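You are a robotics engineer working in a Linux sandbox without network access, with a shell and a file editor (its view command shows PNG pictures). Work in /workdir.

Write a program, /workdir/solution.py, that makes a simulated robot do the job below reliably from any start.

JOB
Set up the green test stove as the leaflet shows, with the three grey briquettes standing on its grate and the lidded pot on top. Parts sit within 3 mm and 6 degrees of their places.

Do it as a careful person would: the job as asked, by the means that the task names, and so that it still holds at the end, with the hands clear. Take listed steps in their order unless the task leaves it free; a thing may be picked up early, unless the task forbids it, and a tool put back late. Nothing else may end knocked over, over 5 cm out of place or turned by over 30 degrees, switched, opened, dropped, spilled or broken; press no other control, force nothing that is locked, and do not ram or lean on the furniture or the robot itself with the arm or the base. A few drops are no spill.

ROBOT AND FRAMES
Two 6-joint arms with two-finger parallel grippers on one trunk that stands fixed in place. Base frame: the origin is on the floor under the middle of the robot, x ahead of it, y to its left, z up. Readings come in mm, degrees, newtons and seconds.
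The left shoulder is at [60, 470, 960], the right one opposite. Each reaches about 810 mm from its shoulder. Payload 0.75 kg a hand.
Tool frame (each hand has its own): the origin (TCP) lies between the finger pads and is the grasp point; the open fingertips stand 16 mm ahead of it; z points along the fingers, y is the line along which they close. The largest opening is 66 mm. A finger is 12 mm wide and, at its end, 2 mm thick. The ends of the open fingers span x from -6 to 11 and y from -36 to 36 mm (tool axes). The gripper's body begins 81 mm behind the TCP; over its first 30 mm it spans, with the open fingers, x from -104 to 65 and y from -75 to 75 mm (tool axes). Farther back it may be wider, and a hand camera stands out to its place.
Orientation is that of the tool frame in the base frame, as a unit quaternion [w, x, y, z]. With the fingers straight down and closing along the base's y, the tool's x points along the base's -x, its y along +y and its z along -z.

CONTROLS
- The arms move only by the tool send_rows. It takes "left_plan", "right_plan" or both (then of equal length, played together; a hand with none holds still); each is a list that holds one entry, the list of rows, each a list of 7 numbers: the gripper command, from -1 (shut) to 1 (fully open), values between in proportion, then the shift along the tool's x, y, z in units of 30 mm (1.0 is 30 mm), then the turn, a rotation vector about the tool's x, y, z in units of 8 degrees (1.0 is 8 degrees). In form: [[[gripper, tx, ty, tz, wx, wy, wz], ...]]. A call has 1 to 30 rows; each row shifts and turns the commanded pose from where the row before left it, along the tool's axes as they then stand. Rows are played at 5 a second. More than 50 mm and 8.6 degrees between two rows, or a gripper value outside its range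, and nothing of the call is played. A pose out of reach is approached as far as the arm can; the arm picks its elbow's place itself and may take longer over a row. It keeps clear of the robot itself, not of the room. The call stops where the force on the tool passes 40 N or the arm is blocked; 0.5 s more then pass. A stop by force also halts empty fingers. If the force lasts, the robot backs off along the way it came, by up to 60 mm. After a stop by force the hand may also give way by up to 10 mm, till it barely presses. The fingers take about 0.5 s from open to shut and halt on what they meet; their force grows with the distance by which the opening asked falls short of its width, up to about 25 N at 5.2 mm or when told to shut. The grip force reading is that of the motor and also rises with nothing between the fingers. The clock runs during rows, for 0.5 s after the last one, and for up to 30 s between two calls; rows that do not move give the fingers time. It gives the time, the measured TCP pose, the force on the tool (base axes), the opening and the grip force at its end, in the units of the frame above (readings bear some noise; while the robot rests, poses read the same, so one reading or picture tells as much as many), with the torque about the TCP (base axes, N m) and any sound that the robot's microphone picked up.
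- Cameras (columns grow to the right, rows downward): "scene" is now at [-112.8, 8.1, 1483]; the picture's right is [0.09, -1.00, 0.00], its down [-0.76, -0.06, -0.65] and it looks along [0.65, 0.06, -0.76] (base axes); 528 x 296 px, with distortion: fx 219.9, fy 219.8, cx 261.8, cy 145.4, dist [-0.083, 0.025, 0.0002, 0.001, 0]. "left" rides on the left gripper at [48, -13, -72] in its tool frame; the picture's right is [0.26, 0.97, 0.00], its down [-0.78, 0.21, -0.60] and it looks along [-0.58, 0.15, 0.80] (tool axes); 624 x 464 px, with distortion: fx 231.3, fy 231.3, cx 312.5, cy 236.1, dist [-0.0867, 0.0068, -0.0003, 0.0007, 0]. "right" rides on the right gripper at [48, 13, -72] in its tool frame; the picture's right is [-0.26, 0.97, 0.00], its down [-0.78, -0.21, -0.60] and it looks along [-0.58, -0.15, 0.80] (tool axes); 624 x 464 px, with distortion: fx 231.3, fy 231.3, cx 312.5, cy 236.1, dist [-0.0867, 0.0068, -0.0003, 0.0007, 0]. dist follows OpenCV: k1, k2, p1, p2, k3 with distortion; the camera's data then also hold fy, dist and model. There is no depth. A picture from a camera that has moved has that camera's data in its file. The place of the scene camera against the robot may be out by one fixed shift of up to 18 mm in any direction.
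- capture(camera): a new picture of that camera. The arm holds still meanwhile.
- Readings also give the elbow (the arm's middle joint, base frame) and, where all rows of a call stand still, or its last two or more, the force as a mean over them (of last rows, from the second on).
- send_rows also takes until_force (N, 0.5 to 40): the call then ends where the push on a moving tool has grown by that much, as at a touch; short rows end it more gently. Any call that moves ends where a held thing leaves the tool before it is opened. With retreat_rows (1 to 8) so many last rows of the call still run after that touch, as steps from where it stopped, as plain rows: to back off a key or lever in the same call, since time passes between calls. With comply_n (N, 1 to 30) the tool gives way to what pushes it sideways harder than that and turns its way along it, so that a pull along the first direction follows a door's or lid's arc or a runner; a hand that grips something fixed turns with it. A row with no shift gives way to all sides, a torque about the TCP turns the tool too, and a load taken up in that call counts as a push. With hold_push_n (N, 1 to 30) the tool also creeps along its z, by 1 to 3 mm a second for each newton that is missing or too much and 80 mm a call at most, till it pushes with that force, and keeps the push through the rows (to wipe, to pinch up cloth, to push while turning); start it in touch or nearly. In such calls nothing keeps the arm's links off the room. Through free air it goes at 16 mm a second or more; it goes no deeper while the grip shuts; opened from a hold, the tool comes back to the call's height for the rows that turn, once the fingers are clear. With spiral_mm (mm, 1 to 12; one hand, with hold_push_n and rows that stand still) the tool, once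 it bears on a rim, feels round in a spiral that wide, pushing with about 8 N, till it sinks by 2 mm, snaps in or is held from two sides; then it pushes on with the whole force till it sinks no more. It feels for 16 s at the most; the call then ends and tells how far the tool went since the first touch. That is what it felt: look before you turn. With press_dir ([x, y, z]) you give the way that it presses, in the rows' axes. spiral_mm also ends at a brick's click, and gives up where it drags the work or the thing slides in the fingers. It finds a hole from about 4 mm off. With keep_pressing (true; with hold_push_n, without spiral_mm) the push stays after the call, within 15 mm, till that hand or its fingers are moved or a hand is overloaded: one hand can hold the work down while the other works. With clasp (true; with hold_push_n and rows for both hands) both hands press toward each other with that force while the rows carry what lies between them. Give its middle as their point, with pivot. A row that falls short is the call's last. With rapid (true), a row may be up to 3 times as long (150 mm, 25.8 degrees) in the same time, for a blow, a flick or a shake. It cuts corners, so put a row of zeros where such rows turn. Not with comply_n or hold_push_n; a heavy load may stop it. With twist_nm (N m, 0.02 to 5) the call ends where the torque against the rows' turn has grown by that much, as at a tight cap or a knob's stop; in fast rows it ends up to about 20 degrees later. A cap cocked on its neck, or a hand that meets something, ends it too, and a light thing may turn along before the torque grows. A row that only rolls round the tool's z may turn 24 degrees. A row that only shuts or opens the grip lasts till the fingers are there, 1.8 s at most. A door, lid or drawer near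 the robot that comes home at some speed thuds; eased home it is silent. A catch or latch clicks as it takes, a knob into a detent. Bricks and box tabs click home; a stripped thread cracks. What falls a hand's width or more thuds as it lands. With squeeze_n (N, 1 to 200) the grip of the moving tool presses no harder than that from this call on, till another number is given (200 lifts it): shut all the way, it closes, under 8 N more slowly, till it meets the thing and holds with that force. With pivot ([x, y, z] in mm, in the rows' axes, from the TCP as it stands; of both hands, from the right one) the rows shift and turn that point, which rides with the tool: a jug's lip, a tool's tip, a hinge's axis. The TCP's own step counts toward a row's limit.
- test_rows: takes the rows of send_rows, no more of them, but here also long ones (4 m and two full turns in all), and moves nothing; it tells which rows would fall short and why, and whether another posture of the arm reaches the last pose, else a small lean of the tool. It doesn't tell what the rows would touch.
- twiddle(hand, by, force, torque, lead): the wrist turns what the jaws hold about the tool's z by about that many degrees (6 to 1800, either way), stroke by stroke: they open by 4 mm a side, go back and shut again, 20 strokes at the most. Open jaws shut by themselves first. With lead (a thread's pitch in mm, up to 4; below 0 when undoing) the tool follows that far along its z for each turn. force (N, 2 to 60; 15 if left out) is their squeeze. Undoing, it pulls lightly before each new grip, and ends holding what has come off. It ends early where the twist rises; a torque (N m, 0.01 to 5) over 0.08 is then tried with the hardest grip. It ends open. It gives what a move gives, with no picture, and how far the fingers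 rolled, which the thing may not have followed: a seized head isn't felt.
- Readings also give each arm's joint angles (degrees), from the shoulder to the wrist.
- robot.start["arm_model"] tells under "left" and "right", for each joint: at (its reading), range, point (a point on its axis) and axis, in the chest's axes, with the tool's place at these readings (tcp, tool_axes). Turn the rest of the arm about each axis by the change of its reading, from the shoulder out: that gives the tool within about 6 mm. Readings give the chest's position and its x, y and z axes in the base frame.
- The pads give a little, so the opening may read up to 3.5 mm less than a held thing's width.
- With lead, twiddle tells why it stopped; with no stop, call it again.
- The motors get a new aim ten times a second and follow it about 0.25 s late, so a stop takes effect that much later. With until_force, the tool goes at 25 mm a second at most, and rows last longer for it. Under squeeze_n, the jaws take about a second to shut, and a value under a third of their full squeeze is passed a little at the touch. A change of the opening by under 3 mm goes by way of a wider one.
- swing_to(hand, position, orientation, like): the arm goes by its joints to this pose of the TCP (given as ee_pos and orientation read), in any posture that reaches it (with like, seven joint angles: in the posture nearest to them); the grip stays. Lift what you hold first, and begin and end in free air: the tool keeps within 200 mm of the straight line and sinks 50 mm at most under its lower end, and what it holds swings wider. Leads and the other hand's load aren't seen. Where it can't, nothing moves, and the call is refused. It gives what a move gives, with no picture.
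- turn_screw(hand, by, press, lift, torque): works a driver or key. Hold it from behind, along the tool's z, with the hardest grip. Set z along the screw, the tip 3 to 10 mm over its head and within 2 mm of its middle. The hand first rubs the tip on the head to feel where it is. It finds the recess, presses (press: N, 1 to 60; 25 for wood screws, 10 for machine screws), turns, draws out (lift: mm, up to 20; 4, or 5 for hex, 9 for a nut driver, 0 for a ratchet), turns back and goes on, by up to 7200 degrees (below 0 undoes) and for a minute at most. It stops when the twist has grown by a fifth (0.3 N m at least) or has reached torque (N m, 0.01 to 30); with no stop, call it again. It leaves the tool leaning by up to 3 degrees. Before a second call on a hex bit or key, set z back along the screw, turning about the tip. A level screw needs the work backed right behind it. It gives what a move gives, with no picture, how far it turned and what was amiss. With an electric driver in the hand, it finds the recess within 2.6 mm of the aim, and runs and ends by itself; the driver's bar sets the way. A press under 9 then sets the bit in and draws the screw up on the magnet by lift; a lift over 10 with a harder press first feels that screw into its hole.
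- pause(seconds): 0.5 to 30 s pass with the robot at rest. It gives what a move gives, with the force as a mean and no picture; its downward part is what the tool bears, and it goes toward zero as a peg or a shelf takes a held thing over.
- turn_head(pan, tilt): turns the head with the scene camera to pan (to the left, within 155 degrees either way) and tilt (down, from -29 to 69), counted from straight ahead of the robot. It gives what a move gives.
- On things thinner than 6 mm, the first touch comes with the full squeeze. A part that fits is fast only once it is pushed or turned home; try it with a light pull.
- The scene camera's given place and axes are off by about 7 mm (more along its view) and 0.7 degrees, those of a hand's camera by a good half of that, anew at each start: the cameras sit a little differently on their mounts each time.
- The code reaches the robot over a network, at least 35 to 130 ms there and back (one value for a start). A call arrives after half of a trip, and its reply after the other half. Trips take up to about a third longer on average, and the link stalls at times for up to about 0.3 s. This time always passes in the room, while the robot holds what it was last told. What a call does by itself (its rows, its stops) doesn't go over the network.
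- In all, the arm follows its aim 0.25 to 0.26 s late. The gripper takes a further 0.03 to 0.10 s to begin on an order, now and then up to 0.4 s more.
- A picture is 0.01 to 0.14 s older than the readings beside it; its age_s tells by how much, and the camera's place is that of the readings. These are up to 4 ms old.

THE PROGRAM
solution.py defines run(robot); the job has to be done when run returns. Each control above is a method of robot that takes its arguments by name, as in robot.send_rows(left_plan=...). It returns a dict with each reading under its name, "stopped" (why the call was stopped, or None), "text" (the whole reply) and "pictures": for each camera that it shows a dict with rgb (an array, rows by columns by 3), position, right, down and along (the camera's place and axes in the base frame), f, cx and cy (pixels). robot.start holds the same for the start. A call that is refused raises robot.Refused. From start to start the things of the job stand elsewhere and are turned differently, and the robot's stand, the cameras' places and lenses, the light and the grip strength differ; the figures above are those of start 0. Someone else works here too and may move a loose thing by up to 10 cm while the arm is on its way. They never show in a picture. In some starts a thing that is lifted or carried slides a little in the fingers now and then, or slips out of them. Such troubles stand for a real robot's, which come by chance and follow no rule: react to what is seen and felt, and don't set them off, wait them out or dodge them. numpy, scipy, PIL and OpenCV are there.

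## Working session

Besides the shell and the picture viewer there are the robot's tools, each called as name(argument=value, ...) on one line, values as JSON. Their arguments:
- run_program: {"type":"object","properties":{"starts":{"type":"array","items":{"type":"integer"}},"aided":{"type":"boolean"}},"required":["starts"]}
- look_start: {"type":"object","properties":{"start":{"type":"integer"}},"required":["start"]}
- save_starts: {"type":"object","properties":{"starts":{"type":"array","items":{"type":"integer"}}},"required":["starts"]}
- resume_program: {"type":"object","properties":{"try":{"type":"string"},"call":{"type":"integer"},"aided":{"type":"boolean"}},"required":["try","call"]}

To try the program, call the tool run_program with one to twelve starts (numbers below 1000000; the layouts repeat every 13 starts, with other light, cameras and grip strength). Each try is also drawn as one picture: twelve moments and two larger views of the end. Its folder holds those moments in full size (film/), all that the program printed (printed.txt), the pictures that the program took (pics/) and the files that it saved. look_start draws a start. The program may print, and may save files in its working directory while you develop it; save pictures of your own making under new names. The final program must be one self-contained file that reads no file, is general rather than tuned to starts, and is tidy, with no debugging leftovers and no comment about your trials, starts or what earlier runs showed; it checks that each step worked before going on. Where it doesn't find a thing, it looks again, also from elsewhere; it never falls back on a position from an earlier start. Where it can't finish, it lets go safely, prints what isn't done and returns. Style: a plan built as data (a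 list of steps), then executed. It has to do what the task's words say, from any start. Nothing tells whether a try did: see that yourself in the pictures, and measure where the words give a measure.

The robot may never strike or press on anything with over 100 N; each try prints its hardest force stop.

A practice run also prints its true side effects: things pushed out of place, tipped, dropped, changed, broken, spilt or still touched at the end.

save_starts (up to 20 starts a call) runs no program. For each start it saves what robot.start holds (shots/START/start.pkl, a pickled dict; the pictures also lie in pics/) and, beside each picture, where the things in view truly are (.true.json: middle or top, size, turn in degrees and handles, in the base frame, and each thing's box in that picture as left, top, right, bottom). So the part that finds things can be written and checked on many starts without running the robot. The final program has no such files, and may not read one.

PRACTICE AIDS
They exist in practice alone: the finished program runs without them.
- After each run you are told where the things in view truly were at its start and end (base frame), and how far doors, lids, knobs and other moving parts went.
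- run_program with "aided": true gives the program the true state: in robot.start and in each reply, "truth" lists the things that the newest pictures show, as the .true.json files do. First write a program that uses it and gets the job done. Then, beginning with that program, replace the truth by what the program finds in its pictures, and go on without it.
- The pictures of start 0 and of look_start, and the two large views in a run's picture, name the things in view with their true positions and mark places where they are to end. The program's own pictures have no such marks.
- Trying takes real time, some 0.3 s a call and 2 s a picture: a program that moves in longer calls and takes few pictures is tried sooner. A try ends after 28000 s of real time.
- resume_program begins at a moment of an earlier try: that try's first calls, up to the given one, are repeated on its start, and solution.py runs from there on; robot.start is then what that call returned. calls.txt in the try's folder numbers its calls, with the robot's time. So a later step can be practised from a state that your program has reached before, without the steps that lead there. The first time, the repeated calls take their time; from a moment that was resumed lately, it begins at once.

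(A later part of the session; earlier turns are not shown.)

```bash
cd /workdir && cat dev/p6_world.py dev/p2_parts.py
```

```text
# ---------------------------------------------------------------- what is where

# For each kind: how many there are, its colour family, the radius and height of that patch of colour,
# the turn after which it looks the same (0: any) and the least score at which a sighting is believed.
Look = namedtuple("Look", "count family radius height period least")
LOOKS = {"stove": Look(1, "green", 75, 50, 360, 0.25), "leaflet": Look(1, "pale", 170, 130, 360, 0.26),
         "ring": Look(1, "clay", 65, 55, 120, 0.22), "pan": Look(1, "pale", 42, 22, 360, 0.33),
         "lid": Look(1, "pale", 55, 10, 0, 0.38), "pot": Look(1, "pale", 50, 55, 180, 0.33),
         "grate": Look(1, "dark", 50, 8, 0, 0.4), "briquette": Look(3, "dark", 24, 35, 0, 0.42),
         "rest": Look(3, "dark", 16, 22, 180, 0.42)}
ON_TABLE = (15, 15, 0.3, 0.1, 0.1, 10)          # doubts: mm and degrees
PUT_DOWN = (1.5, 1.5, 0.5, 0.3, 0.3, 2)
SLID = np.array([3, 1, 3, 3, 8, 3])             # between the pads, in the tool's axes
PINCHED = np.array([0.7, 0.7, 0.2, 0.2, 0.2, 2.5])      # as the jaws shut, about the upright through the TCP
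ASTRAY = np.array([7, 7, 6, 8, 8, 8])
FALLEN = {"briquette": [pose((-33, 0, 17.7), rot("y", 90))], "rest": [pose((0, 20, 7.9), rot("x", 90))]}
CAMERA_NOISE = (0.2, 0.2, 0.2, 0.08, 0.08, 0.08)
SURE = 28.0                                     # the lead in evidence that settles a yaw
CELL = 5.0
FIELD = np.stack(np.meshgrid(np.arange(130, 900, CELL), np.arange(-560, 860, CELL), indexing="ij"), -1)


def spread(pivot, doubt, T):
    """The covariance of a pose's twist, given doubts along and about the axes of a pivot that carries it."""
    A = np.array([gap(T, pivot @ nudged(np.eye(4), 0.01 * e) @ inv(pivot) @ T) / 0.01 for e in np.diag(doubt)])
    return A.T @ A


class Head:
    """The scene camera, with the error of its given pose."""

    DOUBT = (12, 12, 12, 0.7, 0.7, 0.7)
    side, load = "scene", None

    def __init__(self):
        self.given, self.error = np.eye(4), np.zeros(6)

    def correct(self, step):
        self.error = self.error + step

    def camera(self):
        return nudged(self.given, self.error)

    def slope(self, of):
        return np.eye(6)


class World:
    """The things' poses and the errors of arms and cameras, with their joint covariance."""

    def __init__(self, robot):
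        self.robot, self.things = robot, []
        self.upset = set()                      # the kinds of which one may have fallen over
        self.P, self.rows = np.zeros((0, 0)), {}
        self.head = Head()
        self.arms = [Arm(robot, side) for side in ("left", "right")]
        for eye in (self.head, *self.arms):
            self.reset(eye, eye.DOUBT)

    def reset(self, owner, doubt):
        if owner not in self.rows:
            self.rows[owner] = len(self.P) + np.arange(len(doubt))
            self.P = np.pad(self.P, (0, len(doubt)))
        rows = self.rows[owner]
        self.P[rows], self.P[:, rows] = 0, 0
        self.loosen(owner, doubt)

    def loosen(self, owner, doubt):
        rows = self.rows[owner][:len(doubt)]
        self.P[rows, rows] += np.square(doubt)

    def loosen_about(self, body, pivot, doubt):
        self.P[np.ix_(self.rows[body], self.rows[body])] += spread(pivot, doubt, body.T)

    def jolt(self, bodies, mm, degrees):
        """Allows for a common slide and turn of some bodies about the first of them."""
        A = np.zeros((len(self.P), 3))
        for body in bodies:
            x, y = np.radians(body.T[:2, 3] - bodies[0].T[:2, 3])
            A[self.rows[body][[0, 1, 5]]] = [(1, 0, -y), (0, 1, x), (0, 0, 1)]
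        self.P += A * np.square([mm, mm, degrees]) @ A.T

    def assembly(self):
        return [b for b in self.things if b.kind == "stove"] + [b for b in self.things if b.step]

    def doubt(self, owner):
        return np.sqrt(np.diag(self.P)[self.rows[owner]])

    def prior(self, eye, bodies):
        """How the twists of some bodies and of a camera follow from the errors, and their covariance."""
        A, noise = np.zeros((6 * len(bodies) + 6, len(self.P))), []
        for i, body in enumerate(bodies):
            if body.kind == "fingers":
                A[6 * i:6 * i + 6, self.rows[eye]] = eye.slope(eye.tool)
            else:
                A[6 * i:6 * i + 6, self.rows[body]] = np.eye(6)
            blur = body.mesh.rough * (0.4 + 0.004 * norm(body.T[:3, 3] - eye.camera()[:3, 3]))
            noise += (blur,) * 3 + (0.3, 0.3, 1.2 * blur)
        A[-6:, self.rows[eye]] = eye.slope(eye.camera)
        return A, A @ self.P @ A.T + np.diag(np.square(noise + list(CAMERA_NOISE)))

    def fuse(self, eye, view, bodies, least=0.45, learn=True):
        """Fits bodies in a picture and corrects all errors by those that match. Gives these bodies."""
        homes, start = {b: b.T for b in [*self.things, *bodies]}, view.T
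        while bodies:
            A, S = self.prior(eye, bodies)
            after = view.fit(bodies, self.things, S)
            moved = np.concatenate([gap(homes[b], b.T) for b in bodies] + [gap(eye.camera(), view.T)])
            good = [b for b in bodies if b.match > least and b.seen > 12]
            for body, T in homes.items():
                body.T = T
            if good == bodies:
                gain = np.linalg.solve(S, A @ self.P).T
                step = gain @ moved
                for owner, rows in self.rows.items():
                    owner.correct(step[rows])
                if learn:
                    self.P -= gain @ (S - after) @ gain.T
                    self.P = (self.P + self.P.T) / 2
                break
            bodies, view.T = good, start
        view.T = eye.camera()
        self.carry()
        return bodies

    def carry(self):
        for arm in self.arms:
            if arm.load:
                arm.load.T = arm.camera() @ arm.hold

    def picture(self, eye):
        """A new picture, with the camera where it is believed to be and the hand masked out."""
        view = View(self.robot.capture(camera=eye.side)["pictures"][eye.side])
        if eye is self.head:
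            eye.given = view.T
        else:
            eye.q = joints(eye.side, view.T @ inv(eye.nominal))
            self.loosen(eye, 0.012 * math.sqrt(eye.travel) * np.array([0.4, 0.5, 0.5, 1, 1, 1]))
            eye.travel = 0.0
            view.T = eye.camera()
            self.carry()
            if eye.checks and eye.opening > 60:
                eye.checks -= 1
                self.fuse(eye, view, [Body("fingers", eye.tool(), finger_mesh(eye.opening, FINGER[:3]))], 0.3)
            view.free[view.silhouette(hand_mesh(eye.opening), eye.tool(), 4)] = 0
        view.T = eye.camera()
        return view

    def look(self, eye):
        """Takes a picture and learns from it. Gives the picture and the things that were where they should be."""
        view = self.picture(eye)
        for body in self.things:
            body.match, body.seen = 0.0, 0
        if eye.load:
            self.track(eye, view)
        near = [b for b in self.things if not b.held and (eye is self.head or view.distance(b) < 520)]
        edges = [e for e in view.edges(near, self.things) if len(e.points) > 15]
        shown = [e.body for e in edges]
        if edges and min(view.leeway(e, self.prior(eye, [e.body])[1]) for e in edges) > 4:
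            view.T = inv(view.search(shown, self.things, view.T, self.prior(eye, [])[1])) @ view.T
            self.fuse(eye, view, shown, learn=False)
        voters = [b for b in shown if not b.sure or b.votes is not None and self.lies_about(b) and view.distance(b) < 260]
        for body in self.fuse(eye, view, shown, 0.35, learn=False) if voters else ():
            if body in voters:
                self.vote(view, body)
        return view, self.fuse(eye, view, shown)

    def track(self, arm, view):
        """Follows a load that slides in the fingers. A slide that a later picture does not bear out is taken back."""
        load = arm.load

        def match(hold):
            load.T = view.T @ hold
            view.rate([load], self.things)
            return load.match

        load.T = view.T @ max((arm.first_hold, arm.hold), key=match)
        load.lost = not self.refit(view, load, arm.tool(), SLID)
        arm.hold = inv(view.T) @ load.T

    def refit(self, view, body, pivot, doubt):
        """Seeks a body round its pose and moves it if it then suits the picture clearly better. Tells whether it suits."""
        view.rate([body], self.things)
        home, camera, seen = body.T, view.T, body.seen
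        best = (max(body.match + 0.25 * body.mesh.rough, 0.52), home)
        for width in (0, 1, 2.5) if body.match < 0.8 and seen > 12 else ():
            body.T = home
            if width:
                body.T = view.search([body], self.things, pivot, spread(pivot, width * doubt, pivot)) @ home
            view.fit([body], self.things, block_diag(spread(pivot, 0.4 * doubt, body.T), 1e-6 * np.eye(6)))
            view.T = camera
            unlikely = 0.025 * norm(gap(np.eye(4), inv(pivot) @ body.T @ inv(home) @ pivot) / doubt) ** 2
            best = max(best, (body.match * (body.seen > 0.5 * seen) - unlikely, body.T), key=lambda entry: entry[0])
        body.T = best[1]
        view.rate([body], self.things)
        return body.match > 0.4 or seen <= 12

    def vote(self, view, body):
        """Turns a nearly round thing to the yaw that all pictures so far speak for."""
        period = LOOKS[body.kind].period
        yaws = wrap(np.arange(0, period, 2.5), period)
        votes = body.votes + view.evidence(body, self.things, yaws)
        best = votes.argmax()
        if abs(yaws[best]) > 3 or not body.sure:
            body.T, votes = nudged(body.T, (0, 0, 0, 0, 0, yaws[best])), np.roll(votes, -best)
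            self.loosen(body, (0, 0, 0, 0, 0, 3))
        body.votes = np.maximum(votes - votes.max(), -1.2 * SURE)
        body.sure = body.votes[np.abs(yaws) > 10].max() < -SURE

    def sightings(self, view, kind, others):
        """Poses at which a kind of thing seems to be on the table, best first."""
        look, colours = LOOKS[kind], view.colours()
        stances = [np.eye(4), *FALLEN.get(kind, [])[:kind in self.upset]]
        unexplained = colours[look.family].copy()
        for body in others:
            unexplained &= ~view.silhouette(body.mesh, body.T, 1)
        rays = view.rays(np.dstack([FIELD, np.full(FIELD.shape[:2], TABLE_Z + look.height)]))
        shown = view.shows(rays)
        patch, table = (view.sample(m.astype(np.float32), rays) * shown for m in (unexplained, colours["table"]))
        narrow, wide = 0.65 * look.radius / CELL, 1.4 * look.radius / CELL + 2
        blob = cv2.GaussianBlur(patch, (0, 0), narrow) - cv2.GaussianBlur(patch, (0, 0), wide)
        blob *= np.minimum(cv2.GaussianBlur(table, (0, 0), wide) / (0.45 - look.radius / 500), 1) ** 2
        found = []
        for _ in range(4 * look.count + 1):
            if blob.max() < 0.02:
                break
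            x, y = FIELD[np.unravel_index(blob.argmax(), blob.shape)]
            blob *= np.linalg.norm(FIELD - (x, y), axis=2) > 1.3 * look.radius
            for stance in stances:
                body = Body(kind, flat(x, y, TABLE_Z) @ stance)
                period = look.period if stance[2, 2] > 0.99 else 360
                body.T = view.scan(body, others, 12 + 0.5 * look.radius, np.arange(0, period or 1, min(15, 700 / look.radius)))[1]
                camera = view.T
                view.fit([body], others, np.diag(np.square([4, 4, 0.3, 0.1, 0.1, 6, 0.3, 0.3, 2, 0.1, 0.1, 0.1])))
                view.T = camera
                edge = view.edges([body], others)[0]
                whole = len(view.edges([body], anywhere=True)[0].points)
                if len(edge.points) > max(12, 0.4 * whole):
                    found.append((body.match * view.scores(edge, body.T[None], 1)[0], body.T))
        return [T for score, T in sorted(found, key=lambda entry: -entry[0]) if score > look.least]

    def of_kind(self, kind):
        return [b for b in self.things if b.kind == kind]

    def lies_about(self, body):
        """Whether a body is a part that is on the table, and not in or on the stove."""
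        return (body.kind not in ("stove", "leaflet") and not body.held and body.T[2, 3] < TABLE_Z + 25
                and all(norm(body.T[:3, 3] - stove.T[:3, 3]) > 85 for stove in self.of_kind("stove")))

    def missing(self):
        return [kind for kind, look in LOOKS.items() if len(self.of_kind(kind)) < look.count]

    def forget(self, body):
        self.things.remove(body)
        self.upset.add(body.kind)

    def census(self, view, kinds=tuple(LOOKS)):
        """Adds the things that are missing, as far as a picture shows them."""
        for kind in [k for k in self.missing() if k in kinds]:
            for T in self.sightings(view, kind, self.things):
                middles = [apply(b.T, (0, 0, 20)) for b in self.things]
                if kind in self.missing() and all(norm(middle - apply(T, (0, 0, 20))) > 22 for middle in middles):
                    body = Body(kind, T)
                    self.things.append(body)
                    self.reset(body, ON_TABLE)
                    if kind in ("stove", "ring", "pot"):
                        body.votes, body.sure = 0.0, False
                        self.vote(view, body)

    def relocate(self, eye, view):
        """Seeks the stove, with all that is on it, far round its old place."""
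        group = self.assembly()
        homes = [b.T for b in group]
        motion = view.search(group, self.things, group[0].T, np.diag(np.square((45, 45, 0, 0, 0, 12))))
        for body in group:
            body.T = motion @ body.T
        self.jolt(group, 5, 8)
        group[0].lost = group[0] not in self.fuse(eye, view, group, 0.5)
        for body, home in zip(group, homes):
            body.T = home if group[0].lost else body.T

    def bare(self, view):
        """For each cell of the field: how far the table reaches round it with nothing on it but known parts."""
        table = view.colours()["table"]
        for body in self.things:
            if body.kind != "leaflet":
                table |= view.silhouette(body.mesh, body.T, 2)
        rays = view.rays(np.dstack([FIELD, np.full(FIELD.shape[:2], TABLE_Z)]))
        table = (view.sample(table.astype(np.float32), rays) > 0.4) & view.shows(rays)
        table = cv2.morphologyEx(np.pad(table, 6).astype(np.uint8), cv2.MORPH_CLOSE, np.ones((4, 4), np.uint8))
        table &= np.roll(table, 6, 0)           # the table's front face has the colour of its top
        return CELL * cv2.distanceTransform(table, cv2.DIST_L2, 5)[6:-6, 6:-6]


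# ---------------------------------------------------------------- the parts (origin: middle of the underside)

TABLE, IRON, WOOD, PAPER = (235, 85, 40), (62, 68, 74), (220, 190, 145), (230, 240, 230)
SHADOWED = (0, 0, 0)             # stands for a face whose shade cannot be foretold
THIRDS = (90, 210, 330)          # keys and notches; the stove's door lies at 270 degrees
DOOR_X, SILL_Z, DOOR_Z, LEDGE_Z, SEAT_Z, RIM_Z = 35.5, 5.0, 40.0, 50.5, 62.5, 68.3
RING_MID, RING_H, NOTCH_Z = 60.4, 75.0, 65.0
GRATE_T, CROTCH_Z, REST_H, POT_H, LIP_Z, RIDGE_X = 6.0, 11.7, 40.0, 60.0, 8.0, 58.0


def stove_mesh():
    green, olive, shade = (72, 112, 84), (110, 125, 80), (45, 80, 55)
    floor = lathe([(0, 0), (75, 0), (75, SILL_Z), (0, SILL_Z)], [olive, olive, SHADOWED, olive])
    top = lathe([(46, DOOR_Z), (75, DOOR_Z), (75, RIM_Z), (66.8, RIM_Z), (66.8, SEAT_Z), (53.4, SEAT_Z), (53.4, LEDGE_Z), (46, LEDGE_Z)],
                [SHADOWED, olive, green, shade, green, shade, (60, 98, 72), (52, 88, 62)])
    keys = [prism([(-8, SEAT_Z), (8, SEAT_Z), (5.2, 71.2), (-5.2, 71.2)], 55, 67, IRON, flat(0, 0, 0, a - 90)) for a in THIRDS]
    walls, jamb = [], math.degrees(math.acos(DOOR_X / 75))
    for first, last in ((-jamb, jamb), (180 - jamb, 180 + jamb), (37.5, 142.5)):
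        angles = np.radians([last, *[a for a in np.arange(262.5, -90, -7.5) if first < a < last], first])
        walls.append(sweep([[(75 * math.cos(a), 75 * math.sin(a), z) for a in angles] for z in (SILL_Z, DOOR_Z)],
                           [olive] * (len(angles) - 1) + [SHADOWED], False))
    return Mesh(floor, top, *walls, *keys)


def ring_mesh():
    colours = [(330, 185, 135), (330, 185, 135), (235, 165, 125), (290, 170, 120)]
    return Mesh(*[lathe([(55.6, low), (65.3, low), (65.3, high), (55.6, high)], colours, (a + first, a + last), 8.3)
                  for a in THIRDS for low, high, first, last in ((0, RING_H, 8.2, 111.8), (8, NOTCH_Z, -8.2, 8.2))])


def pot_mesh():
    wall = lathe([(0, 0), (56.6, 0), (56.8, POT_H), (55.2, POT_H), (55.2, 4), (0, 4)],
                 [(300, 130, 100), (330, 150, 120), (150, 160, 170), (190, 200, 215), (185, 205, 215), (185, 205, 215)])
    return Mesh(wall, *[block(56, 76.5, -15, 15, 41, 48.5, (50, 54, 58), flat(0, 0, 0, a)) for a in (0, 180)], gloss=0.9)


def pan_mesh():
    steel = (205, 230, 240)
    corners = ((1, -38, -1), (1, 69.5, 1), (-1, 69.5, 1), (-1, -38, -1))
    wall = [[(sx * (34 - d), y - sy * d, z) for d, z in ((0, 0), (0, 28.3), (2, 28.3), (2, 0))] for sx, y, sy in corners]
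    return Mesh(sweep(wall, [(270, 170, 160), (215, 235, 245), (230, 260, 280), steel], True),
                block(-32, 32, -36, 67.5, 0, 2, steel), block(-6.3, 6.3, -70, -38, 8, 26, WOOD), rough=0.8)


MESH = {
    "stove": stove_mesh(),
    "ring": ring_mesh(),
    "pot": pot_mesh(),
    "pan": pan_mesh(),
    "grate": Mesh(lathe([(0, 0), (52, 0), (52, GRATE_T), (0, GRATE_T)], IRON),
                  lathe([(0, GRATE_T), (6.2, GRATE_T), (6.2, 47.3), (0, 47.3)], IRON, step=22.5)),
    "briquette": Mesh(lathe([(0, 0), (12.3, 0), (18.1, 6.3), (18.5, 60), (16.2, 64.2), (0, 65.8)], (75, 80, 88), step=15), rough=1.5),
    "rest": Mesh(prism([(-12.7, CROTCH_Z), (12.7, CROTCH_Z), (19.2, REST_H), (-19.2, REST_H)], -7.9, 7.9, IRON),
                 block(-13, -7, -7.9, 7.9, 0, CROTCH_Z, IRON), block(7, 13, -7.9, 7.9, 0, CROTCH_Z, IRON)),
    "lid": Mesh(lathe([(0, 0), (53, 0), (53, LIP_Z), (59, LIP_Z), (59, 9), (0, 16.5)], (190, 210, 230)),
                lathe([(0, 15.5), (8.2, 15.5), (12.1, 34), (9.1, 37), (0, 37)], (55, 60, 66), step=22.5)),
    "leaflet": Mesh(prism([(-96.5, 0), (-93, 0), (RIDGE_X + 3.5, 265), (RIDGE_X, 265)], -210, 210, PAPER),
                    block(-93, 96.5, -210, 210, 0, 3, PAPER), rough=2.0),
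}

# A finger's cross-sections, in tool axes: z, x from, x to, inner y, outer y.
FINGER = [(16, -1, 8.8, 0, 1.9), (-39, -21.2, 19.7, 5.6, 26.4), (-49.4, -21.7, 29.3, 6.3, 25),
          (-56, -23.6, 23.5, 6.8, 28), (-58, -16.5, 20, 7, 28), (-81, -16.5, 20, 7.5, 28)]


def finger_solids(opening, sections=FINGER):
    return [sweep([[(x, side * (opening / 2 + y), z) for x, y in ((a, i), (b, i), (b, o), (a, o))][::side]
                   for z, a, b, i, o in sections], (45, 42, 44), False) for side in (1, -1)]


def finger_mesh(opening, sections):
    return Mesh(*finger_solids(opening, sections))


def hand_mesh(opening):
    return Mesh(*finger_solids(opening), block(-60, 15, -75, 75, -110, -80, IRON))
```

```bash
cd /workdir && cat dev/tail.py && cat dev/x_lift.py && cat dev/t10.py && ls runs | tail -20 && ls runs/028_start47 && head -20 runs/028_start47/calls.txt
```

```text
# ================= development only =================
import pickle, time, traceback, json, os
np.set_printoptions(precision=1, suppress=True, linewidth=200)
CONF = __CONF__
DIAG, SNAPS, TAP = [], [], {}
KIND = {'silver ash pan':'pan','black grate':'grate','grey test briquette':'briquette','clay fire ring':'ring','black pot rest':'rest','silver test pot':'pot','silver pot lid':'lid','green stove body':'stove'}
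def D(*a): DIAG.append('%4d %4.0f ' % (TAP['r'].n, TAP['r'].t) + ' '.join(str(x) for x in a))
class Tap:
    def __init__(s, r): s.r, s.start, s.Refused, s.n, s.t, s.last, s.truth = r, r.start, r.Refused, 0, 0, r.start, []
    def __getattr__(s, name):
        f = getattr(s.r, name)
        def g(**k):
            s.n += 1; out = f(**k); s.t = out.get('t', s.t)
            if 'left_opening' in out: s.last = out
            if name == 'capture': s.truth = out.get('truth', [])
            if name == 'capture' and s.n < 12 and k['camera'] == 'scene': D('NAMES', sorted({t['name'] for t in s.truth if t['name'] not in KIND}))
            if out.get('stopped'): D('STOPPED', out['stopped'][:75], [round(out[h + '_joint angles'][3]) for h in ('left', 'right')])
            if 'sound' in out and out['sound']: D('SOUND', out['sound'])
            return out
        return g
class Pick(pickle.Pickler):
    def persistent_id(s, o):
        if isinstance(o, Tap): return ('robot', 0)
        if isinstance(o, Mesh): return ('mesh', [k for k, m in MESH.items() if m is o][0])
        if isinstance(o, Step): return ('step', [i for i, p in enumerate(PLAN) if p is o][0])
        if isinstance(o, type) and o.__name__ in ('Job', 'World', 'Arm', 'Head', 'Body', 'Grip', 'Site'): return ('cls', o.__name__)
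class Unpick(pickle.Unpickler):
    def persistent_load(s, p): return TAP['r'] if p[0] == 'robot' else MESH[p[1]] if p[0] == 'mesh' else PLAN[p[1]] if p[0] == 'step' else globals()[p[1]]
def freeze(o):
    import io; b = io.BytesIO(); Pick(b).dump(o); return b.getvalue()
def thaw(b):
    import io; return Unpick(io.BytesIO(b)).load()
def wrapm(cls, name, before=None, after=None):
    if not hasattr(cls, name): return
    f = getattr(cls, name)
    def g(self, *a, **k):
        c = before(self, *a, **k) if before else None
        r = f(self, *a, **k)
        if after: after(self, r, c, *a, **k)
        return r
    setattr(cls, name, g)
def truth_of(b):
    c = [t for t in TAP['r'].truth if KIND.get(t['name']) == b.kind]
    return min(c, key=lambda t: norm(np.array(t['centre']) - b.T[:3, 3])) if c else None
def after_look(w, r, c, eye):
    SNAPS.append((TAP['r'].n, eye.side, c, freeze(w), TAP['r'].truth))
    o = ' '.join('%s%.0f' % (b.kind[:2].upper() if b.held else b.kind[:2], 100 * b.match) + ('' if b in r[1] or b.held and not b.lost else '!') for b in w.things if b.seen > 15)
    known = TAP.setdefault('known', [])
    for t in TAP['r'].truth:
        held = any(a.load and a.load.kind == KIND.get(t['name']) and norm(a.load.T[:3, 3] - t['centre']) < 70 for a in w.arms)
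        if not held and not any(n == t['name'] and norm(np.subtract(p, t['centre'])) < 2.5 for n, p in known):
            if any(n == t['name'] for n, p in known) and not any(b.kind == KIND.get(t['name']) and norm((apply(b.T, (0, 0, t['size'][2] / 2)) - t['centre'])) < 16 and t['tilt'] < 3 for b in w.things if b.kind != 'stove') and TAP['r'].t > 45: D('TRUTH', t['name'], t['centre'], t['yaw'], 'tilt', t['tilt'])
            known.append((t['name'], t['centre']))
    if eye.load:
        g = gap(TAP['g0'], eye.grasp()); t = truth_of(eye.load)
        o += ' | slid %s tilt %.1f' % (g, tilt_of(eye.load.T)) + (' true %s' % t['tilt'] if t else '')
        if 'site' in TAP: o += ' off %s' % (inv(TAP['site'].at()) @ eye.load.T)[:3, 3]
    D('  look', eye.side, o)
def after_jaws(a, r, c, opening, **k):
    D('  jaws %.0f -> %.1f' % (opening, a.opening))
wrapm(Job, 'lift', lambda j, a: TAP.update(g0=a.grasp()))
def after_lead(a, r, c, start, path):
    if a.load and TAP.get('inserting'):
        at = lambda T: (inv(TAP['site'].at()) @ T @ a.grasp())[:3, 3]
        D('    aim', at(a.frames(path[-1])[5]), 'at', at(a.tool()), 'q', a.q[1:3].round())
wrapm(Arm, 'lead', None, after_lead)
def after_follow(a, r, c, path, free=True, **k):
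    if not free: pass
    elif a.load and free and 'site' not in TAP:
        p = a.command(a.q); LOADS[a.load.kind] += 1e-4; s = gap(a.command(a.q), p)[2]; LOADS[a.load.kind] -= 1e-4
        D('  weight', a.load.kind, '%.1f' % (1e4 * LOADS[a.load.kind] + gap(a.frames(path[-1])[5], a.tool())[2] / s))
    elif CONF.get('moves') and norm(gap(a.frames(path[-1])[5], a.tool())[:3]) > 3: D('  moved', len(path), 'miss', gap(a.frames(path[-1])[5], a.tool()))
def before_pick(j, m):
    TAP['move'] = m; TAP.pop('site', None)
    D('PICK', m.thing.kind, m.thing.T[:3, 3], m.arm.side, 'pitch %.0f w %.0f cost %.1f' % (tilt_of(m.grip.T @ np.diag([1, 1, -1, 1])), m.grip.width, m.cost), 'to', 'goal' if m.site.step else m.site.at()[:3, 3])
def before_put(j, arm, site): TAP['site'] = site; return arm.load
def after_put(j, r, b, arm, site):
    t, o = truth_of(b), ''
    if t and site.base and truth_of(site.base):
        u = truth_of(site.base); T = lambda t: flat(*t['centre'][:2], t['foot_top_z'][0], t['yaw'])
        B = T(u) @ flat(0, 0, 0, yaw_of(site.base.T) - u['yaw'] - wrap(yaw_of(site.base.T) - u['yaw'], LOOKS[site.base.kind].period))
        o = 'true %s tilt %s' % (np.array(misfit(Body(b.kind, T(t)), B @ site.place)), t['tilt'])
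        x = -arm.tool()[:3, 0] * (1, 1, 0); x = unit(x); H = np.array([x[:2], (-x[1], x[0])])
        o += ' fwd/left bel %s true %s' % (H @ (b.T - site.at())[:2, 3], H @ (T(t) - B @ site.place)[:2, 3])
    D('PUT', b.kind, np.array(misfit(b, site.at())), o)
def before_step(j, *a):
    TAP['inserting'] = 0
    if not any(x.load for x in j.world.arms): TAP['saves'][TAP['r'].n] = freeze(j)
    D('STEP', a[0].words) if TAP.get('step') is not a[0] else D('  again')
    TAP['step'] = a[0]
    if CONF.get('until') and a[0].kind == CONF['until']: raise KeyboardInterrupt
_init = Trouble.__init__
Trouble.__init__ = lambda s, *a: (_init(s, *a), D('TROUBLE', *a))[0]
wrapm(World, 'look', lambda w, eye: freeze(w), after_look); wrapm(Arm, 'jaws', None, after_jaws); wrapm(Arm, 'follow', None, after_follow)
wrapm(World, 'census', lambda w, *a: list(w.things), lambda w, r, c, *a: [b for b in w.things if b not in c] and D('  found', ' '.join('%s(%.0f,%.0f,%.0f%s)' % (b.kind[:2], *b.T[:2, 3], yaw_of(b.T), ',lying' if tilt_of(b.T) > 20 else '') for b in w.things if b not in c), 'missing', w.missing()))
wrapm(World, 'vote', lambda w, v, b: (b.sure, yaw_of(b.T)), lambda w, r, c, v, b: (c[0] != b.sure or b.sure and abs(wrap(c[1] - yaw_of(b.T), 360)) > 1) and D('  sure' if b.sure else '  unsure', b.kind, '%.0f' % yaw_of(b.T)))
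wrapm(Job, 'insert', lambda *a: TAP.update(inserting=1), lambda j, r, c, arm, site, poses: (TAP.update(inserting=0), D('  insert', arm.load.kind if site.step else 'table', r, (inv(site.at()) @ arm.tool() @ arm.grasp())[:3, 3]))); wrapm(Job, 'pick', before_pick); wrapm(Job, 'put', before_put, after_put); wrapm(Job, 'recover', before_step); wrapm(Job, 'regain', lambda j, b: D('REGAIN', b.kind, b.T[:3, 3])); wrapm(World, 'forget', lambda w, b: D('FORGET', b.kind, b.T[:3, 3], '%.2f' % b.match, b.seen))
_run = run
def run(robot):
    TAP['r'] = r = Tap(robot); TAP['saves'] = {}; t0 = time.time()
    try:
        if CONF.get('resume'):
            folder, call = CONF['resume']; r.n = call
            job = thaw(pickle.load(open('/workdir/runs/%s/log.pkl' % folder, 'rb'))[1][call])
            Job.__new__ = lambda cls, *a: job if a else object.__new__(cls)
            Job.__init__ = Job.survey = lambda s, *a: None
        _run(r)
    except KeyboardInterrupt:
        pass
    except Exception:
        DIAG.append(traceback.format_exc()[-500:]); print('CRASH', traceback.format_exc()[-80:])
    D('END %.0f s real, %.0f s cpu' % (time.time() - t0, time.process_time()))
    open('diag.txt', 'w').write('\n'.join(DIAG) + '\n'); pickle.dump((SNAPS, TAP['saves']), open('log.pkl', 'wb'))

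def run(robot):
    TAP['r'] = r = Tap(robot); TAP['saves'] = {}
    sn = {s[0]: s for s in pickle.load(open('/workdir/runs/028_start47/log.pkl', 'rb'))[0]}
    w = thaw(sn[315][3]); arm = w.arms[0]; ring = w.of_kind('ring')[0]
    arm.load, arm.hold, arm.width, arm.awkward, ring.held = ring, inv(arm.camera()) @ ring.T, arm.opening, False, True
    home = arm.tool(); h = np.radians(arm.q[0]); u = np.array([np.cos(h), np.sin(h), 0]); out = open('x.txt', 'w')
    def go(tag, d2, d3):
        q = arm.q + (0, d2, d3, 0, 0, 0); T = pose(arm.frames(q)[4][:3, 3] + WRIST * home[:3, 2], home[:3, :3]); s = ''
        try: arm.lead(arm.q, arm.line(T, 14))
        except Trouble as t: s = 'STOP'
        F = np.array(r.last['left_force'])
        print(tag, d2, d3, 'z %.0f' % (arm.tool()[2, 3] - home[2, 3]), arm.q[1:3], 'rad %.0f tan %.0f z %.0f' % (F @ u, F @ np.cross((0, 0, 1), u), F[2]), s, file=out, flush=True)
    print(arm.q, file=out)
    for d in ((-3, -1), (-4, -1), (0.7, 5), (-5, -0.7), (-3, 0), (-2, 2), (-2, 2), (2, -2), (2, -2), (1, 2), (-5, -0.7), (0.7, 8), (-6, -0.7), (-3, 4), (0.7, 8), (-6, -0.7), (-3, 4), (-3, 4)):
        go('', *d)
exec(open('dev/t5.py').read().split("if __name__")[0])
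def span(m,B):
    qs=[]
    for site,placing in ((Site(m.thing.T),False),(m.site,True)):
        v=Visit(m.arm,m.thing,site,B,placing,[m.grip])
        k=v.best_turn(0,np.inf); qs.append(v.q[0,k])
    return '[%.0f|%.0f,%.0f]'%(qs[0][:,2].min(),qs[1][:,2].min(),max(qs[0][:,1].max(),qs[1][:,1].max()))
exec(sys.argv[1])
for n in (map(int,sys.argv[2:]) if sys.argv[2:] else sorted(L)):
    W=World(Fake(st)); S,B=layout(n); o=''; t=time.time()
    for step in PLAN:
      for att in range(5):
        if any(b.step is step for b in B): break
        site=Site(step.place,[b for b in B if b.kind==step.base][0],step); C=[b for b in B if b.kind==step.kind and not b.step]
        try: m=Planner(W.arms,B,bare_of(S,B)).next_move(C,site)
        except Trouble: o+=' %s:NONE'%step.kind[:2]; C[0].T=site.at(); C[0].step=step; break
        o+=' %s:%s%.0f/%.0f%s'%(m.thing.kind[:2],m.arm.side[0].upper(),tilt_of(m.grip.T@np.diag([1,1,-1,1])),m.cost,'e' if m.thing.kind in('rest','pot') and m.grip.width>25 else '')+span(m,B)+('' if m.site.step else '>(%.0f,%.0f)'%tuple(m.site.at()[:2,3]))
        m.thing.T=m.site.at(); m.thing.step=m.site.step
    print(n,o,'%.0fs'%(time.time()-t))
023_start35
023_start36
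023_start38
024_start34
025_start31
026_start31
027_start31
028_start39
028_start40
028_start41
028_start42
028_start43
028_start44
028_start45
028_start46
028_start47
028_start48
028_start50
028_start51
029_start47
calls.txt
diag.txt
film
film.png
log.pkl
pics
printed.txt
solution.py
1 0.8 s swing_to
2 7.4 s send_rows
3 9.4 s send_rows
4 10.3 s swing_to
5 16.9 s send_rows
6 19.1 s send_rows
7 20.2 s turn_head
8 20.3 s capture
9 32.9 s send_rows
10 33.0 s capture
11 39.5 s send_rows
12 46.1 s send_rows
13 46.9 s send_rows
14 47.0 s capture
15 51.4 s send_rows
16 58.1 s send_rows
17 58.9 s send_rows
18 64.3 s send_rows
19 64.4 s capture
20 75.0 s send_rows
```

```bash
cd /workdir && cat runs/029_start47/x.txt; grep -n -A12 "PICK ring" runs/028_start47/diag.txt | cut -c1-170 | head -40; for d in runs/028_start*; do echo $d $(grep "PICK ring" $d/diag.txt | cut -c11-90 | tr '\n' ';') stops $(grep -c STOPPED $d/diag.txt); done; OMP_NUM_THREADS=1 python3 dev/t10.py "" 8 12 6
```

```text
[-49.8  50.4  68.1 -39.2  23.7  59.2]
 -3 -1 z 2 [50.4 66.8] rad 6 tan 1 z -0 STOP
 -4 -1 z 3 [50.3 66.1] rad 9 tan 0 z 2 STOP
 0.7 5 z -0 [49.8 70.5] rad 18 tan 1 z 2 
 -5 -0.7 z 0 [49.1 70.4] rad 1 tan 2 z 1 STOP
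 -3 0 z 0 [48.9 70.4] rad 6 tan 1 z 0 STOP
 -2 2 z 1 [48.1 72.1] rad -2 tan 0 z 0 STOP
 -2 2 z 1 [47.3 73.7] rad -2 tan -0 z 0 STOP
 2 -2 z 2 [48.6 71.7] rad -12 tan -0 z -1 
 2 -2 z 1 [49.9 69.6] rad -7 tan -1 z -3 
 1 2 z 0 [49.6 71. ] rad 18 tan 1 z -1 
 -5 -0.7 z 1 [49.  70.4] rad 7 tan -1 z 1 STOP
 0.7 8 z 1 [46.9 77.2] rad 16 tan -1 z 8 
 -6 -0.7 z 2 [45.8 76.8] rad 5 tan -0 z 1 STOP
 -3 4 z 3 [43.7 80.8] rad 13 tan -0 z -11 
 0.7 8 z 2 [41.7 87.9] rad 12 tan -1 z 7 
 -6 -0.7 z 46 [35.7 87.3] rad -4 tan -1 z -6 
 -3 4 z 52 [32.7 91.4] rad 7 tan -2 z -8 
 -3 4 z 59 [29.8 95.1] rad 11 tan -2 z -7 
196: 305  567 PICK ring [525.9 -40.8 750.5] left pitch 45 w 10 cost 17.7 to goal
197- 308  574   jaws 25 -> 25.3
198- 309  574   look left ri82 li91
199- 311  577   look left ri90
200- 314  582   jaws 0 -> 10.0
201- 315  582   look left ri75
202- 316  585 STOPPED stopped in row 9 (left hand): the force on the tool passed its limit at 40  [67, 101]
203- 316  585 TROUBLE the left arm stopped in row 9 (left hand): the force on the tool passed its limit at 40 N (the readings are from after the stop); the commanded pose
204- 318  587 STOPPED stopped in row 4 (left hand): the force on the tool passed its limit at 40  [68, 101]
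205- 318  587 TROUBLE the left arm stopped in row 4 (left hand): the force on the tool passed its limit at 40 N (the readings are from after the stop); the commanded pose
206- 320  589 STOPPED stopped in row 4 (left hand): the force on the tool passed its limit at 40  [68, 101]
207- 320  589 TROUBLE the left arm stopped in row 4 (left hand): the force on the tool passed its limit at 40 N (the readings are from after the stop); the commanded pose
208- 322  591 STOPPED stopped in row 4 (left hand): the force on the tool passed its limit at 40  [68, 101]
runs/028_start39 PICK ring [ 496. -116.2 750.7] right pitch 10 w 10 cost 13.0 to [350. -30. 750;PICK ring [351.1 -29.9 750.5] left pitch 20 w 10 cost 5.0 to goal; stops 0
runs/028_start40 PICK ring [489.3 -91.7 750.2] right pitch 10 w 10 cost 14.4 to [345. -30. 750.];PICK ring [344.2 -28.2 750.6] left pitch 20 w 10 cost 5.5 to goal; stops 0
runs/028_start41 PICK ring [425.9 -91.4 750.7] right pitch 0 w 10 cost 14.3 to [330. -75. 750.];PICK ring [331.8 -73.1 750.7] left pitch 30 w 10 cost 7.2 to goal; stops 0
runs/028_start42 PICK ring [425.6 -82.8 750.8] right pitch 45 w 10 cost 14.3 to goal;PICK ring [ 365.7 -254.9 750.3] right pitch 0 w 10 cost 14.4 to [360. -45. 750.;PICK ring [363.3 -44.7 750.7] left pitch 30 w 10 cost 7.3 to goal; stops 1
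runs/028_start43 PICK ring [ 547. -146. 750.5] right pitch 50 w 10 cost 18.8 to goal; stops 1
runs/028_start44 PICK ring [508. -98.7 750.6] right pitch 20 w 10 cost 14.5 to [340. -30. 750.];PICK ring [341.5 -29.8 750.6] left pitch 20 w 10 cost 5.2 to goal; stops 3
runs/028_start45 PICK ring [415. -40.8 750.5] left pitch 30 w 10 cost 9.7 to goal; stops 0
runs/028_start46 PICK ring [484.8 -83.1 750.7] right pitch 10 w 10 cost 13.4 to [345. -30. 750.];PICK ring [344.8 -29.2 750.7] left pitch 20 w 10 cost 4.8 to goal; stops 0
runs/028_start47 PICK ring [525.9 -40.8 750.5] left pitch 45 w 10 cost 17.7 to goal; stops 52
runs/028_start48 PICK ring [ 499.9 -115.3 750.6] right pitch 10 w 10 cost 15.7 to [355. -45. 750;PICK ring [356.3 -42.7 750.5] left pitch 20 w 10 cost 6.4 to goal; stops 1
runs/028_start50 PICK ring [ 430.5 -167.7 750.7] right pitch 30 w 10 cost 9.4 to goal; stops 0
runs/028_start51 PICK ring [ 518.1 -104.6 750.5] right pitch 20 w 10 cost 17.8 to [370. -40. 750;PICK ring [370.7 -39.4 750.3] left pitch 20 w 10 cost 7.1 to goal; stops 1
8  br:R0/0[78|96,38]>(435,-270) br:R10/1[63|83,46]>(405,-100) re:L0/0[70|80,44]>(335,70) pa:R30/11[132|47,62] gr:L20/2[81|73,41] br:L40/2[60|83,53] br:R60/8[78|51,57] br:R10/7[67|72,44]>(335,-5) br:L10/1[68|69,43] ri:L45/17[66|96,50] re:L20/3e[97|69,32] re:L0/2[100|68,33] re:L30/3[126|61,41] po:L35/6e[64|104,50] li:R50/11[52|77,63]>(375,-30) li:L20/1[68|62,48] 17s
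12  pa:L25/9[67|81,50]>(355,-60) pa:R25/3[74|60,54] gr:L20/3[76|67,43] br:R0/6[104|64,45]>(340,-25) br:L20/1[74|55,43] br:R50/5[93|53,52] br:R0/7[73|69,43]>(330,-35) br:L20/1[73|70,42] ri:R20/18[72|90,41]>(375,-30) ri:L30/7[83|82,37] re:L20/4e[116|59,35] re:L10/2[121|67,35] re:L40/6[105|60,44] po:L35/24[37|62,62]>(380,-15) po:L20/1[78|63,40] li:R60/7[61|46,61] 6s
6  pa:R15/9[118|47,60] gr:L10/1[105|80,34] br:R50/6[108|49,54] br:R40/4[100|51,50] br:R0/7[76|75,40]>(235,-5) br:L10/1[83|94,36] ri:L30/10[72|100,43] re:L10/3[110|76,23] re:L10/3e[118|86,25] re:L10/2[135|68,34] po:L0/0[70|66,42] li:R60/5[72|54,57] 5s
```

```bash
cd /workdir && for d in runs/023_start* runs/028_start*; do grep -H -B4 "slipped out" $d/diag.txt | grep -v "^--" | grep "look\|slipped\|PICK" | tail -20 | cut -c6-175; done | head -70
```

```text
023_start33/diag.txt-  94  185   look left st73 le55 pa57 gr89 re81 re85
023_start33/diag.txt- 100  192   look left le100 po65 gr90 re79
023_start33/diag.txt: 101  195 TROUBLE the grate slipped out
028_start43/diag.txt- 280  517   look left st70 ri82 pa88 li82 re89 re80 re91
028_start43/diag.txt- 282  519   look left st65 ri84 pa68 re86 re80 re92
028_start43/diag.txt- 286  524   look left st55 ri65 pa15! li90 re92 re77
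028_start43/diag.txt: 287  528 TROUBLE the rest slipped out
028_start44/diag.txt- 402  695   look left st71 le74 po55 re91
028_start44/diag.txt- 407  701   look left le74 po86 re94
028_start44/diag.txt: 408  704 TROUBLE the rest slipped out
028_start44/diag.txt- 464  811   look left st53 le89 ri62 PO10! gr6! br0! re53 | slid [-0. -0.  0.  0. -0.  0.] tilt 0.3 true 6 off [-1.1  1.2 45. ]
028_start44/diag.txt: 466  822 TROUBLE the pot slipped out
028_start44/diag.txt- 537  941   look right li93
028_start44/diag.txt- 544  949   look right li87
028_start44/diag.txt: 545  952 TROUBLE the lid slipped out
028_start48/diag.txt- 576  999   look left st85 le80 ri87 re98 re96 re78 po86
028_start48/diag.txt- 583 1008   look left st76 le84 ri100 re98 re73
028_start48/diag.txt: 584 1011 TROUBLE the rest slipped out
```

```bash
cd /workdir && awk '$1>=540 && $1<=640' runs/028_start48/diag.txt | cut -c1-160 | head -50; echo; awk '$1>=270 && $1<=320' runs/028_start43/diag.txt | cut -c1-160 | head -40; sed -n 582,586p runs/028_start48/calls.txt
```

```text
 540  940   jaws 20 -> 19.6
 542  942   look left st55 ri91 gr59 br86 br53 br28! re81 po73
 542  942 PUT ring [0.6 0.3 0.2] true [ 1.4 -0.5  0. ] tilt 0 fwd/left bel [0.5 0.3] true [1.1 0.9]
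 542  942 STEP set the first pot rest in its notch
 542  942 PICK rest [281.5  -1.5 749.7] left pitch 20 w 38 cost 3.0 to goal
 545  950   jaws 56 -> 55.6
 546  950   look left st69 li96 re75 re87 pa94
 548  953   look left st70 li90 re78 re83
 553  960   jaws 0 -> 37.1
 554  960   look left st80 li90 re89 re77
 555  963   weight rest 5.1
 556  963   look left st66 li92 re79 RE91 pa91 | slid [-0.9  0.1  0.5 -0.2 -0.5 -0.2] tilt 0.1 true 0
 558  969   look left st76 ri86 li100 gr33! br74 br81 br36! RE71 po79 | slid [-0.9  0.1  0.5 -0.2 -0.5 -0.2] tilt 0.3 true 0 off [-0.  -1.  59.6]
 560  972   look left st57 ri85 gr19! br68 br43! br32! RE88 po77 | slid [-0.9  0.1  0.5 -0.2 -0.5 -0.2] tilt 8.2 true 8 off [ 0.  -6.  29.4]
 562  976     aim [ 0.  -4.6 11.1] at [ 0.4 -5.6 12.2] q [23. 89.]
 563  978     aim [ 0.  -4.6  3.1] at [ 0.4 -6.9  6.4] q [23. 90.]
 564  980     aim [0.  3.4 2.6] at [ 0.4 -0.   6.5] q [22. 92.]
 565  983     aim [ 0.  1. -5.] at [ 0.3 -0.1 -1.6] q [28. 82.]
 566  983   look left st62 ri91 li93 gr47 br78 br60 br47 RE53 po76 | slid [ 0.  0. -0. -0.  0. -0.] tilt 0.2 true 5 off [-0.2  0.8 -0.8]
 566  983   insert rest True [-0.2  0.8 -0.8]
 568  986   jaws 48 -> 48.1
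 570  988   look left st79 ri90 li95 gr65 br76 br75 br40! re50 po81
 570  988 PUT rest [ 0.8 -0.1  0.1] true [ 0.8 -0.3  0. ] tilt 0 fwd/left bel [-0.1 -0.8] true [ 0.7 -0.3]
 570  988 STEP set the second pot rest in its notch
 570  988 PICK rest [306.  130.3 749.7] left pitch 20 w 16 cost 2.2 to goal
 573  996   jaws 34 -> 34.0
 574  996   look left st73 le73 ri95 br74 br53 re87 re86 re79 pa89 po93
 576  999   look left st85 le80 ri87 re98 re96 re78 po86
 582 1008   jaws 0 -> 14.9
 583 1008   look left st76 le84 ri100 re98 re73
 584 1011 STOPPED stopped in row 13 (left hand): the held thing left the tool; the commanded  [108, 101]
 584 1011 TROUBLE the rest slipped out
 584 1011   again
 587 1014   jaws 22 -> 22.0
 587 1014 REGAIN rest [305.6 129.3 750. ]
 587 1014 FORGET rest [305.6 129.3 750. ] 0.98 238
 593 1033   jaws 66 -> 65.5
 594 1033 TRUTH black pot rest [254.0, 191.0, 8.0] 127.0 tilt 90
 594 1033   look right st61 ri90 li83 br56 re59 re80 pa87
 598 1048   look scene st89 le82 ri87 li96 br38! br26! re76 re85 pa86 po85
 600 1052   look scene st87 le84 ri86 li98 br43! br28! re59 re76 pa74 po86
 602 1056   look scene st78 le77 ri93 li96 br33! br33! re62 re88 pa76 po87
 604 1061   look scene st84 le80 ri88 li97 br25! br23! re78 re75 pa82 po86
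 606 1070   look right 
 610 1089   jaws 66 -> 65.7
 611 1089   look left st79 le71 ri91 br85 br52 br28! re66 re94 pa100
 615 1107   look right st68 ri83 br45! br35! re88 pa72
 617 1116 TRUTH charcoal briquette [844.0, -495.0, 872.0] 85.0 tilt 0
 617 1116 TRUTH charcoal briquette [866.0, -475.0, 901.0] 85.0 tilt 0
 617 1116   look right li98

 270  494   look right RI93 po89 | slid [ 4.  -4.6  2.1  3.5  2.3 -2.3] tilt 0.1 true 0 off [-0.1  0.8  0.4]
 270  494   insert ring True [-0.1  0.8  0.4]
 272  497   jaws 20 -> 20.2
 274  499 TRUTH clay fire ring [500.0, 51.0, 849.0] 75.0 tilt 0
 274  499   look right ri89 po85 br65 br47
 274  499 PUT ring [1.1 0.  0.1] true [ 1.  -0.5  0. ] tilt 0 fwd/left bel [1.  0.4] true [0.5 0.9]
 274  499 STEP set the first pot rest in its notch
 274  499 PICK rest [364.7  17.2 749.9] left pitch 30 w 38 cost 3.9 to goal
 279  517   jaws 56 -> 55.7
 280  517   look left st70 ri82 pa88 li82 re89 re80 re91
 282  519   look left st65 ri84 pa68 re86 re80 re92
 285  524   jaws 0 -> 37.2
 286  524   look left st55 ri65 pa15! li90 re92 re77
 287  528 TROUBLE the rest slipped out
 287  528   again
 288  529 STOPPED stopped (left hand): the held thing left the tool; the commanded pose is no [74, 102]
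 290  531   jaws 22 -> 22.1
 290  531 REGAIN rest [366.4  18.2 750. ]
 290  531 FORGET rest [366.4  18.2 750. ] 0.92 180
 293  538   jaws 66 -> 66.1
 294  538 TRUTH black pot rest [414.0, -79.0, 758.0] -53.0 tilt 90
 294  538   look left st73 ri89 pa95 re89 re81
 294  538   found re(442,-57,-54,lying) missing []
 294  538 PICK rest [370.5 182.2 749.7] left pitch 30 w 38 cost 4.0 to goal
 297  550   jaws 56 -> 56.0
 298  550   look left st75 le63 ri62 re96 re94
 300  553   look left st89 le64 re94 re93
 306  562   jaws 0 -> 36.1
 307  562 TRUTH black pot rest [356.0, 171.0, 770.0] -51.0 tilt 1
 307  562   look left st90 le62 re85 re90
 308  565   weight rest 1.1
 309  565   look left st78 le63 ri81 po74 RE84 re93 | slid [-0.3  0.  -0.3  0.2  0.2 -0.3] tilt 0.4 true 1
 312  573   look left st44! ri89 po74 gr7! br70 br48 br34! RE85 | slid [-0.3  0.1 -0.3  0.2  0.2 -0.3] tilt 0.3 true 1 off [ 1.2 -0.6 59.1]
 315  577   look left ri87 li98 po69 gr5! br84 br42! br47 RE86 | slid [-0.3  0.1 -0.2  0.2  0.2 -0.3] tilt 7.7 true 8 off [-0.4 -4.3 28.7]
 316  580     aim [ 0.  -4.6 11.1] at [ 0.3 -5.4 10.1] q [32. 80.]
 317  581     aim [ 0.  -4.6  3.1] at [ 0.6 -5.4  3.2] q [33. 80.]
 318  583     aim [0.  3.4 2.6] at [0.4 0.4 7.6] q [31. 83.]
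 319  586     aim [ 0.  1. -5.] at [-0.5 -1.7  5. ] q [35. 72.]
 319  586   insert rest False [-0.5 -1.7  5. ]
582 1007.6 s send_rows
583 1007.7 s capture
584 1011.2 s send_rows
585 1012.0 s swing_to
586 1012.8 s send_rows
```

```bash
cd /workdir && cat dev/show.py dev/vis.py | head -90; python3 dev/show.py 028_start43 420 3 294:rest 294 >/dev/null; grep -n "TRUTH black pot rest\|found\|no way" runs/028_start43/diag.txt | cut -c1-150 | head
```

```text
# show.py run size cols n[:kind,kind][r] ...   overlays of the belief after a look (r: raw crop, no dots)
exec(open('dev/vis.py').read())
R=Run(sys.argv[1]); size=int(sys.argv[2]); ims=[]
for a in sys.argv[4:]:
    raw=a.endswith('!'); n,_,k=a.rstrip('!').partition(':'); W,v=R.view(int(n)); B=[b for b in W.things if not k or b.kind in k.split(',') or 'held' in k and b.held]
    ims.append(label(overlay(v,B,W.things,size=size,whole=not k,flip=R.snaps[int(n)][1]!='scene',dots=not raw),a))
sheet(ims,int(sys.argv[3]))
import sys,os,json,pickle,glob,time
D='/workdir/dev'
for f in sorted(glob.glob(D+'/p[1-9]_*.py')): exec(compile(open(f).read(),f,'exec'))
JOINT_SIGN = {'left': np.array([-1, 1, 1, -1, 1, -1]), 'right': np.ones(6)}
np.set_printoptions(precision=2,suppress=True,linewidth=170)
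def picture(f):
    d=json.load(open(f[:-4]+'.json')); d['rgb']=cv2.imread(f)[:,:,::-1].copy(); return d
def overlay(v,bodies,others=(),pad=12,size=400,flip=True,whole=False,dots=True):
    pts=[]
    for e in v.edges(bodies,others):
        if not len(e.points): continue
        m=v.measure(e,3); err=v.residuals(e,*m[:2])[0]
        pts+=[(uv,(0,255,0) if abs(r)<1 and w>0 else (0,255,255) if w>0 else (255,0,255)) for uv,r,w in zip(v.pixels(v.rays(apply(e.body.T,e.points))),err,m[2])]
    uv=np.array([p for p,_ in pts]) if pts and not whole else np.array([[0,0],v.rgb.shape[1::-1]])
    c=(uv.min(0)+uv.max(0))/2; s=size/((uv.max(0)-uv.min(0)).max()+2*pad)
    k=-s if flip else s
    M=np.array([[k,0,size/2-k*c[0]],[0,k,size/2-k*c[1]]])
    im=(255*(v.rgb[:,:,::-1]/255)**0.7); im[v.free<1]=im[v.free<1]*0.7+(50,20,0)
    im=cv2.warpAffine(im.astype(np.uint8),M,(size,size),flags=cv2.INTER_CUBIC)
    for p,col in pts*dots: cv2.circle(im,tuple(int(x) for x in np.round((M@np.r_[p,1])*16)),16,col,-1,cv2.LINE_AA,4)
    return im
def sheet(ims,cols,out='pics/m.png'):
    ims=list(ims)
    while len(ims)%cols: ims.append(np.zeros_like(ims[0]))
    cv2.imwrite(out,np.vstack([np.hstack(ims[i:i+cols]) for i in range(0,len(ims),cols)]))
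def label(im,t): cv2.putText(im,t,(3,14),0,0.45,(0,255,255),1,cv2.LINE_AA); return im

def qR(q): return Rotation.from_quat([q[1],q[2],q[3],q[0]]).as_matrix()
def jq(r,h): return np.array(r[h+'_joint angles'])[[0,1,3,4,5,6]]*JOINT_SIGN[h]
def rT(r,h): return pose(r[h+'_ee_pos'],qR(r[h+'_orientation']))
KIND={'silver ash pan':'pan','black grate':'grate','grey test briquette':'briquette','clay fire ring':'ring','black pot rest':'rest','silver test pot':'pot','silver pot lid':'lid','green stove body':'stove'}
KIND['stove leaflet']='leaflet'
def true_bodies(tr):
    tr={(t['name'],round(t['centre'][0]/20),round(t['centre'][1]/20)):t for t in tr}.values()
    return [Body(KIND[t['name']],flat(*t['centre'][:2],t['foot_top_z'][0],t['yaw']+(90 if 'leaf' in t['name'] else 0))) for t in tr if t['name'] in KIND]
class Fake:
    def __init__(s,start): s.start=start; s.next=None
    def capture(s,camera): return {'pictures':{camera:s.next}}
def survey_logs():
    for f in sorted(glob.glob('runs/01[13]_*/log.pkl')):
        LOG,st,sc,E=pickle.load(open(f,'rb')); yield f[5:-8],LOG,st,sc

_t=open(D+'/tail.py').read(); TAP={'r':None}
exec(_t[_t.index('class Unpick'):_t.index('def freeze')]); exec(_t[_t.index('def thaw'):_t.index('def wrapm')])
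class Run:
    def __init__(s,name):
        s.dir=glob.glob('/workdir/runs/%s*'%name)[0]; sn,s.saves=pickle.load(open(s.dir+'/log.pkl','rb')); s.snaps={x[0]:x for x in sn}; s.fake=Fake(None)
    def pic(s,n):
        fs=sorted(glob.glob(s.dir+'/pics/*.png'),key=lambda f:int(os.path.basename(f).split('_')[0])); f=fs[sorted(s.snaps).index(n)-len(s.snaps)]
        assert s.snaps[n][1] in f; return picture(f)
    def world(s,n,after=False):
        "world before (or after) look n, its eye; the fake robot is primed with the picture"
        TAP['r']=s.fake; W=thaw(s.snaps[n][3 if after else 2]); s.fake.next=s.pic(n)
        return W,{'scene':W.head,'left':W.arms[0],'right':W.arms[1]}[s.snaps[n][1]]
    def view(s,n):
        W,e=s.world(n,True); 
        if e is not W.head: e.checks=0
        return W,W.picture(e)
    def job(s,n): TAP['r']=s.fake; return thaw(s.saves[n])
3:   7   18   found st(518,64,-79) le(500,535,-1) ri(553,-148,88) pa(401,-290,178) li(711,-260,-0) po(769,164,115) gr(555,244,0) br(593,-251,0) br(485
187: 294  538 TRUTH black pot rest [414.0, -79.0, 758.0] -53.0 tilt 90
189: 294  538   found re(442,-57,-54,lying) missing []
195: 307  562 TRUTH black pot rest [356.0, 171.0, 770.0] -51.0 tilt 1
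235: 371  677 TRUTH black pot rest [543.0, 93.0, 885.0] -137.0 tilt 0
244: 384  698 TRUTH black pot rest [416.0, 195.0, 770.0] 55.0 tilt 0
264: 409  745 TRUTH black pot rest [440.0, 66.0, 885.0] -16.0 tilt 0
268: 409  745 TROUBLE no way was found to move the rest
270: 409  745 TROUBLE no way was found to move the rest
272: 409  745 TROUBLE no way was found to move the rest
```

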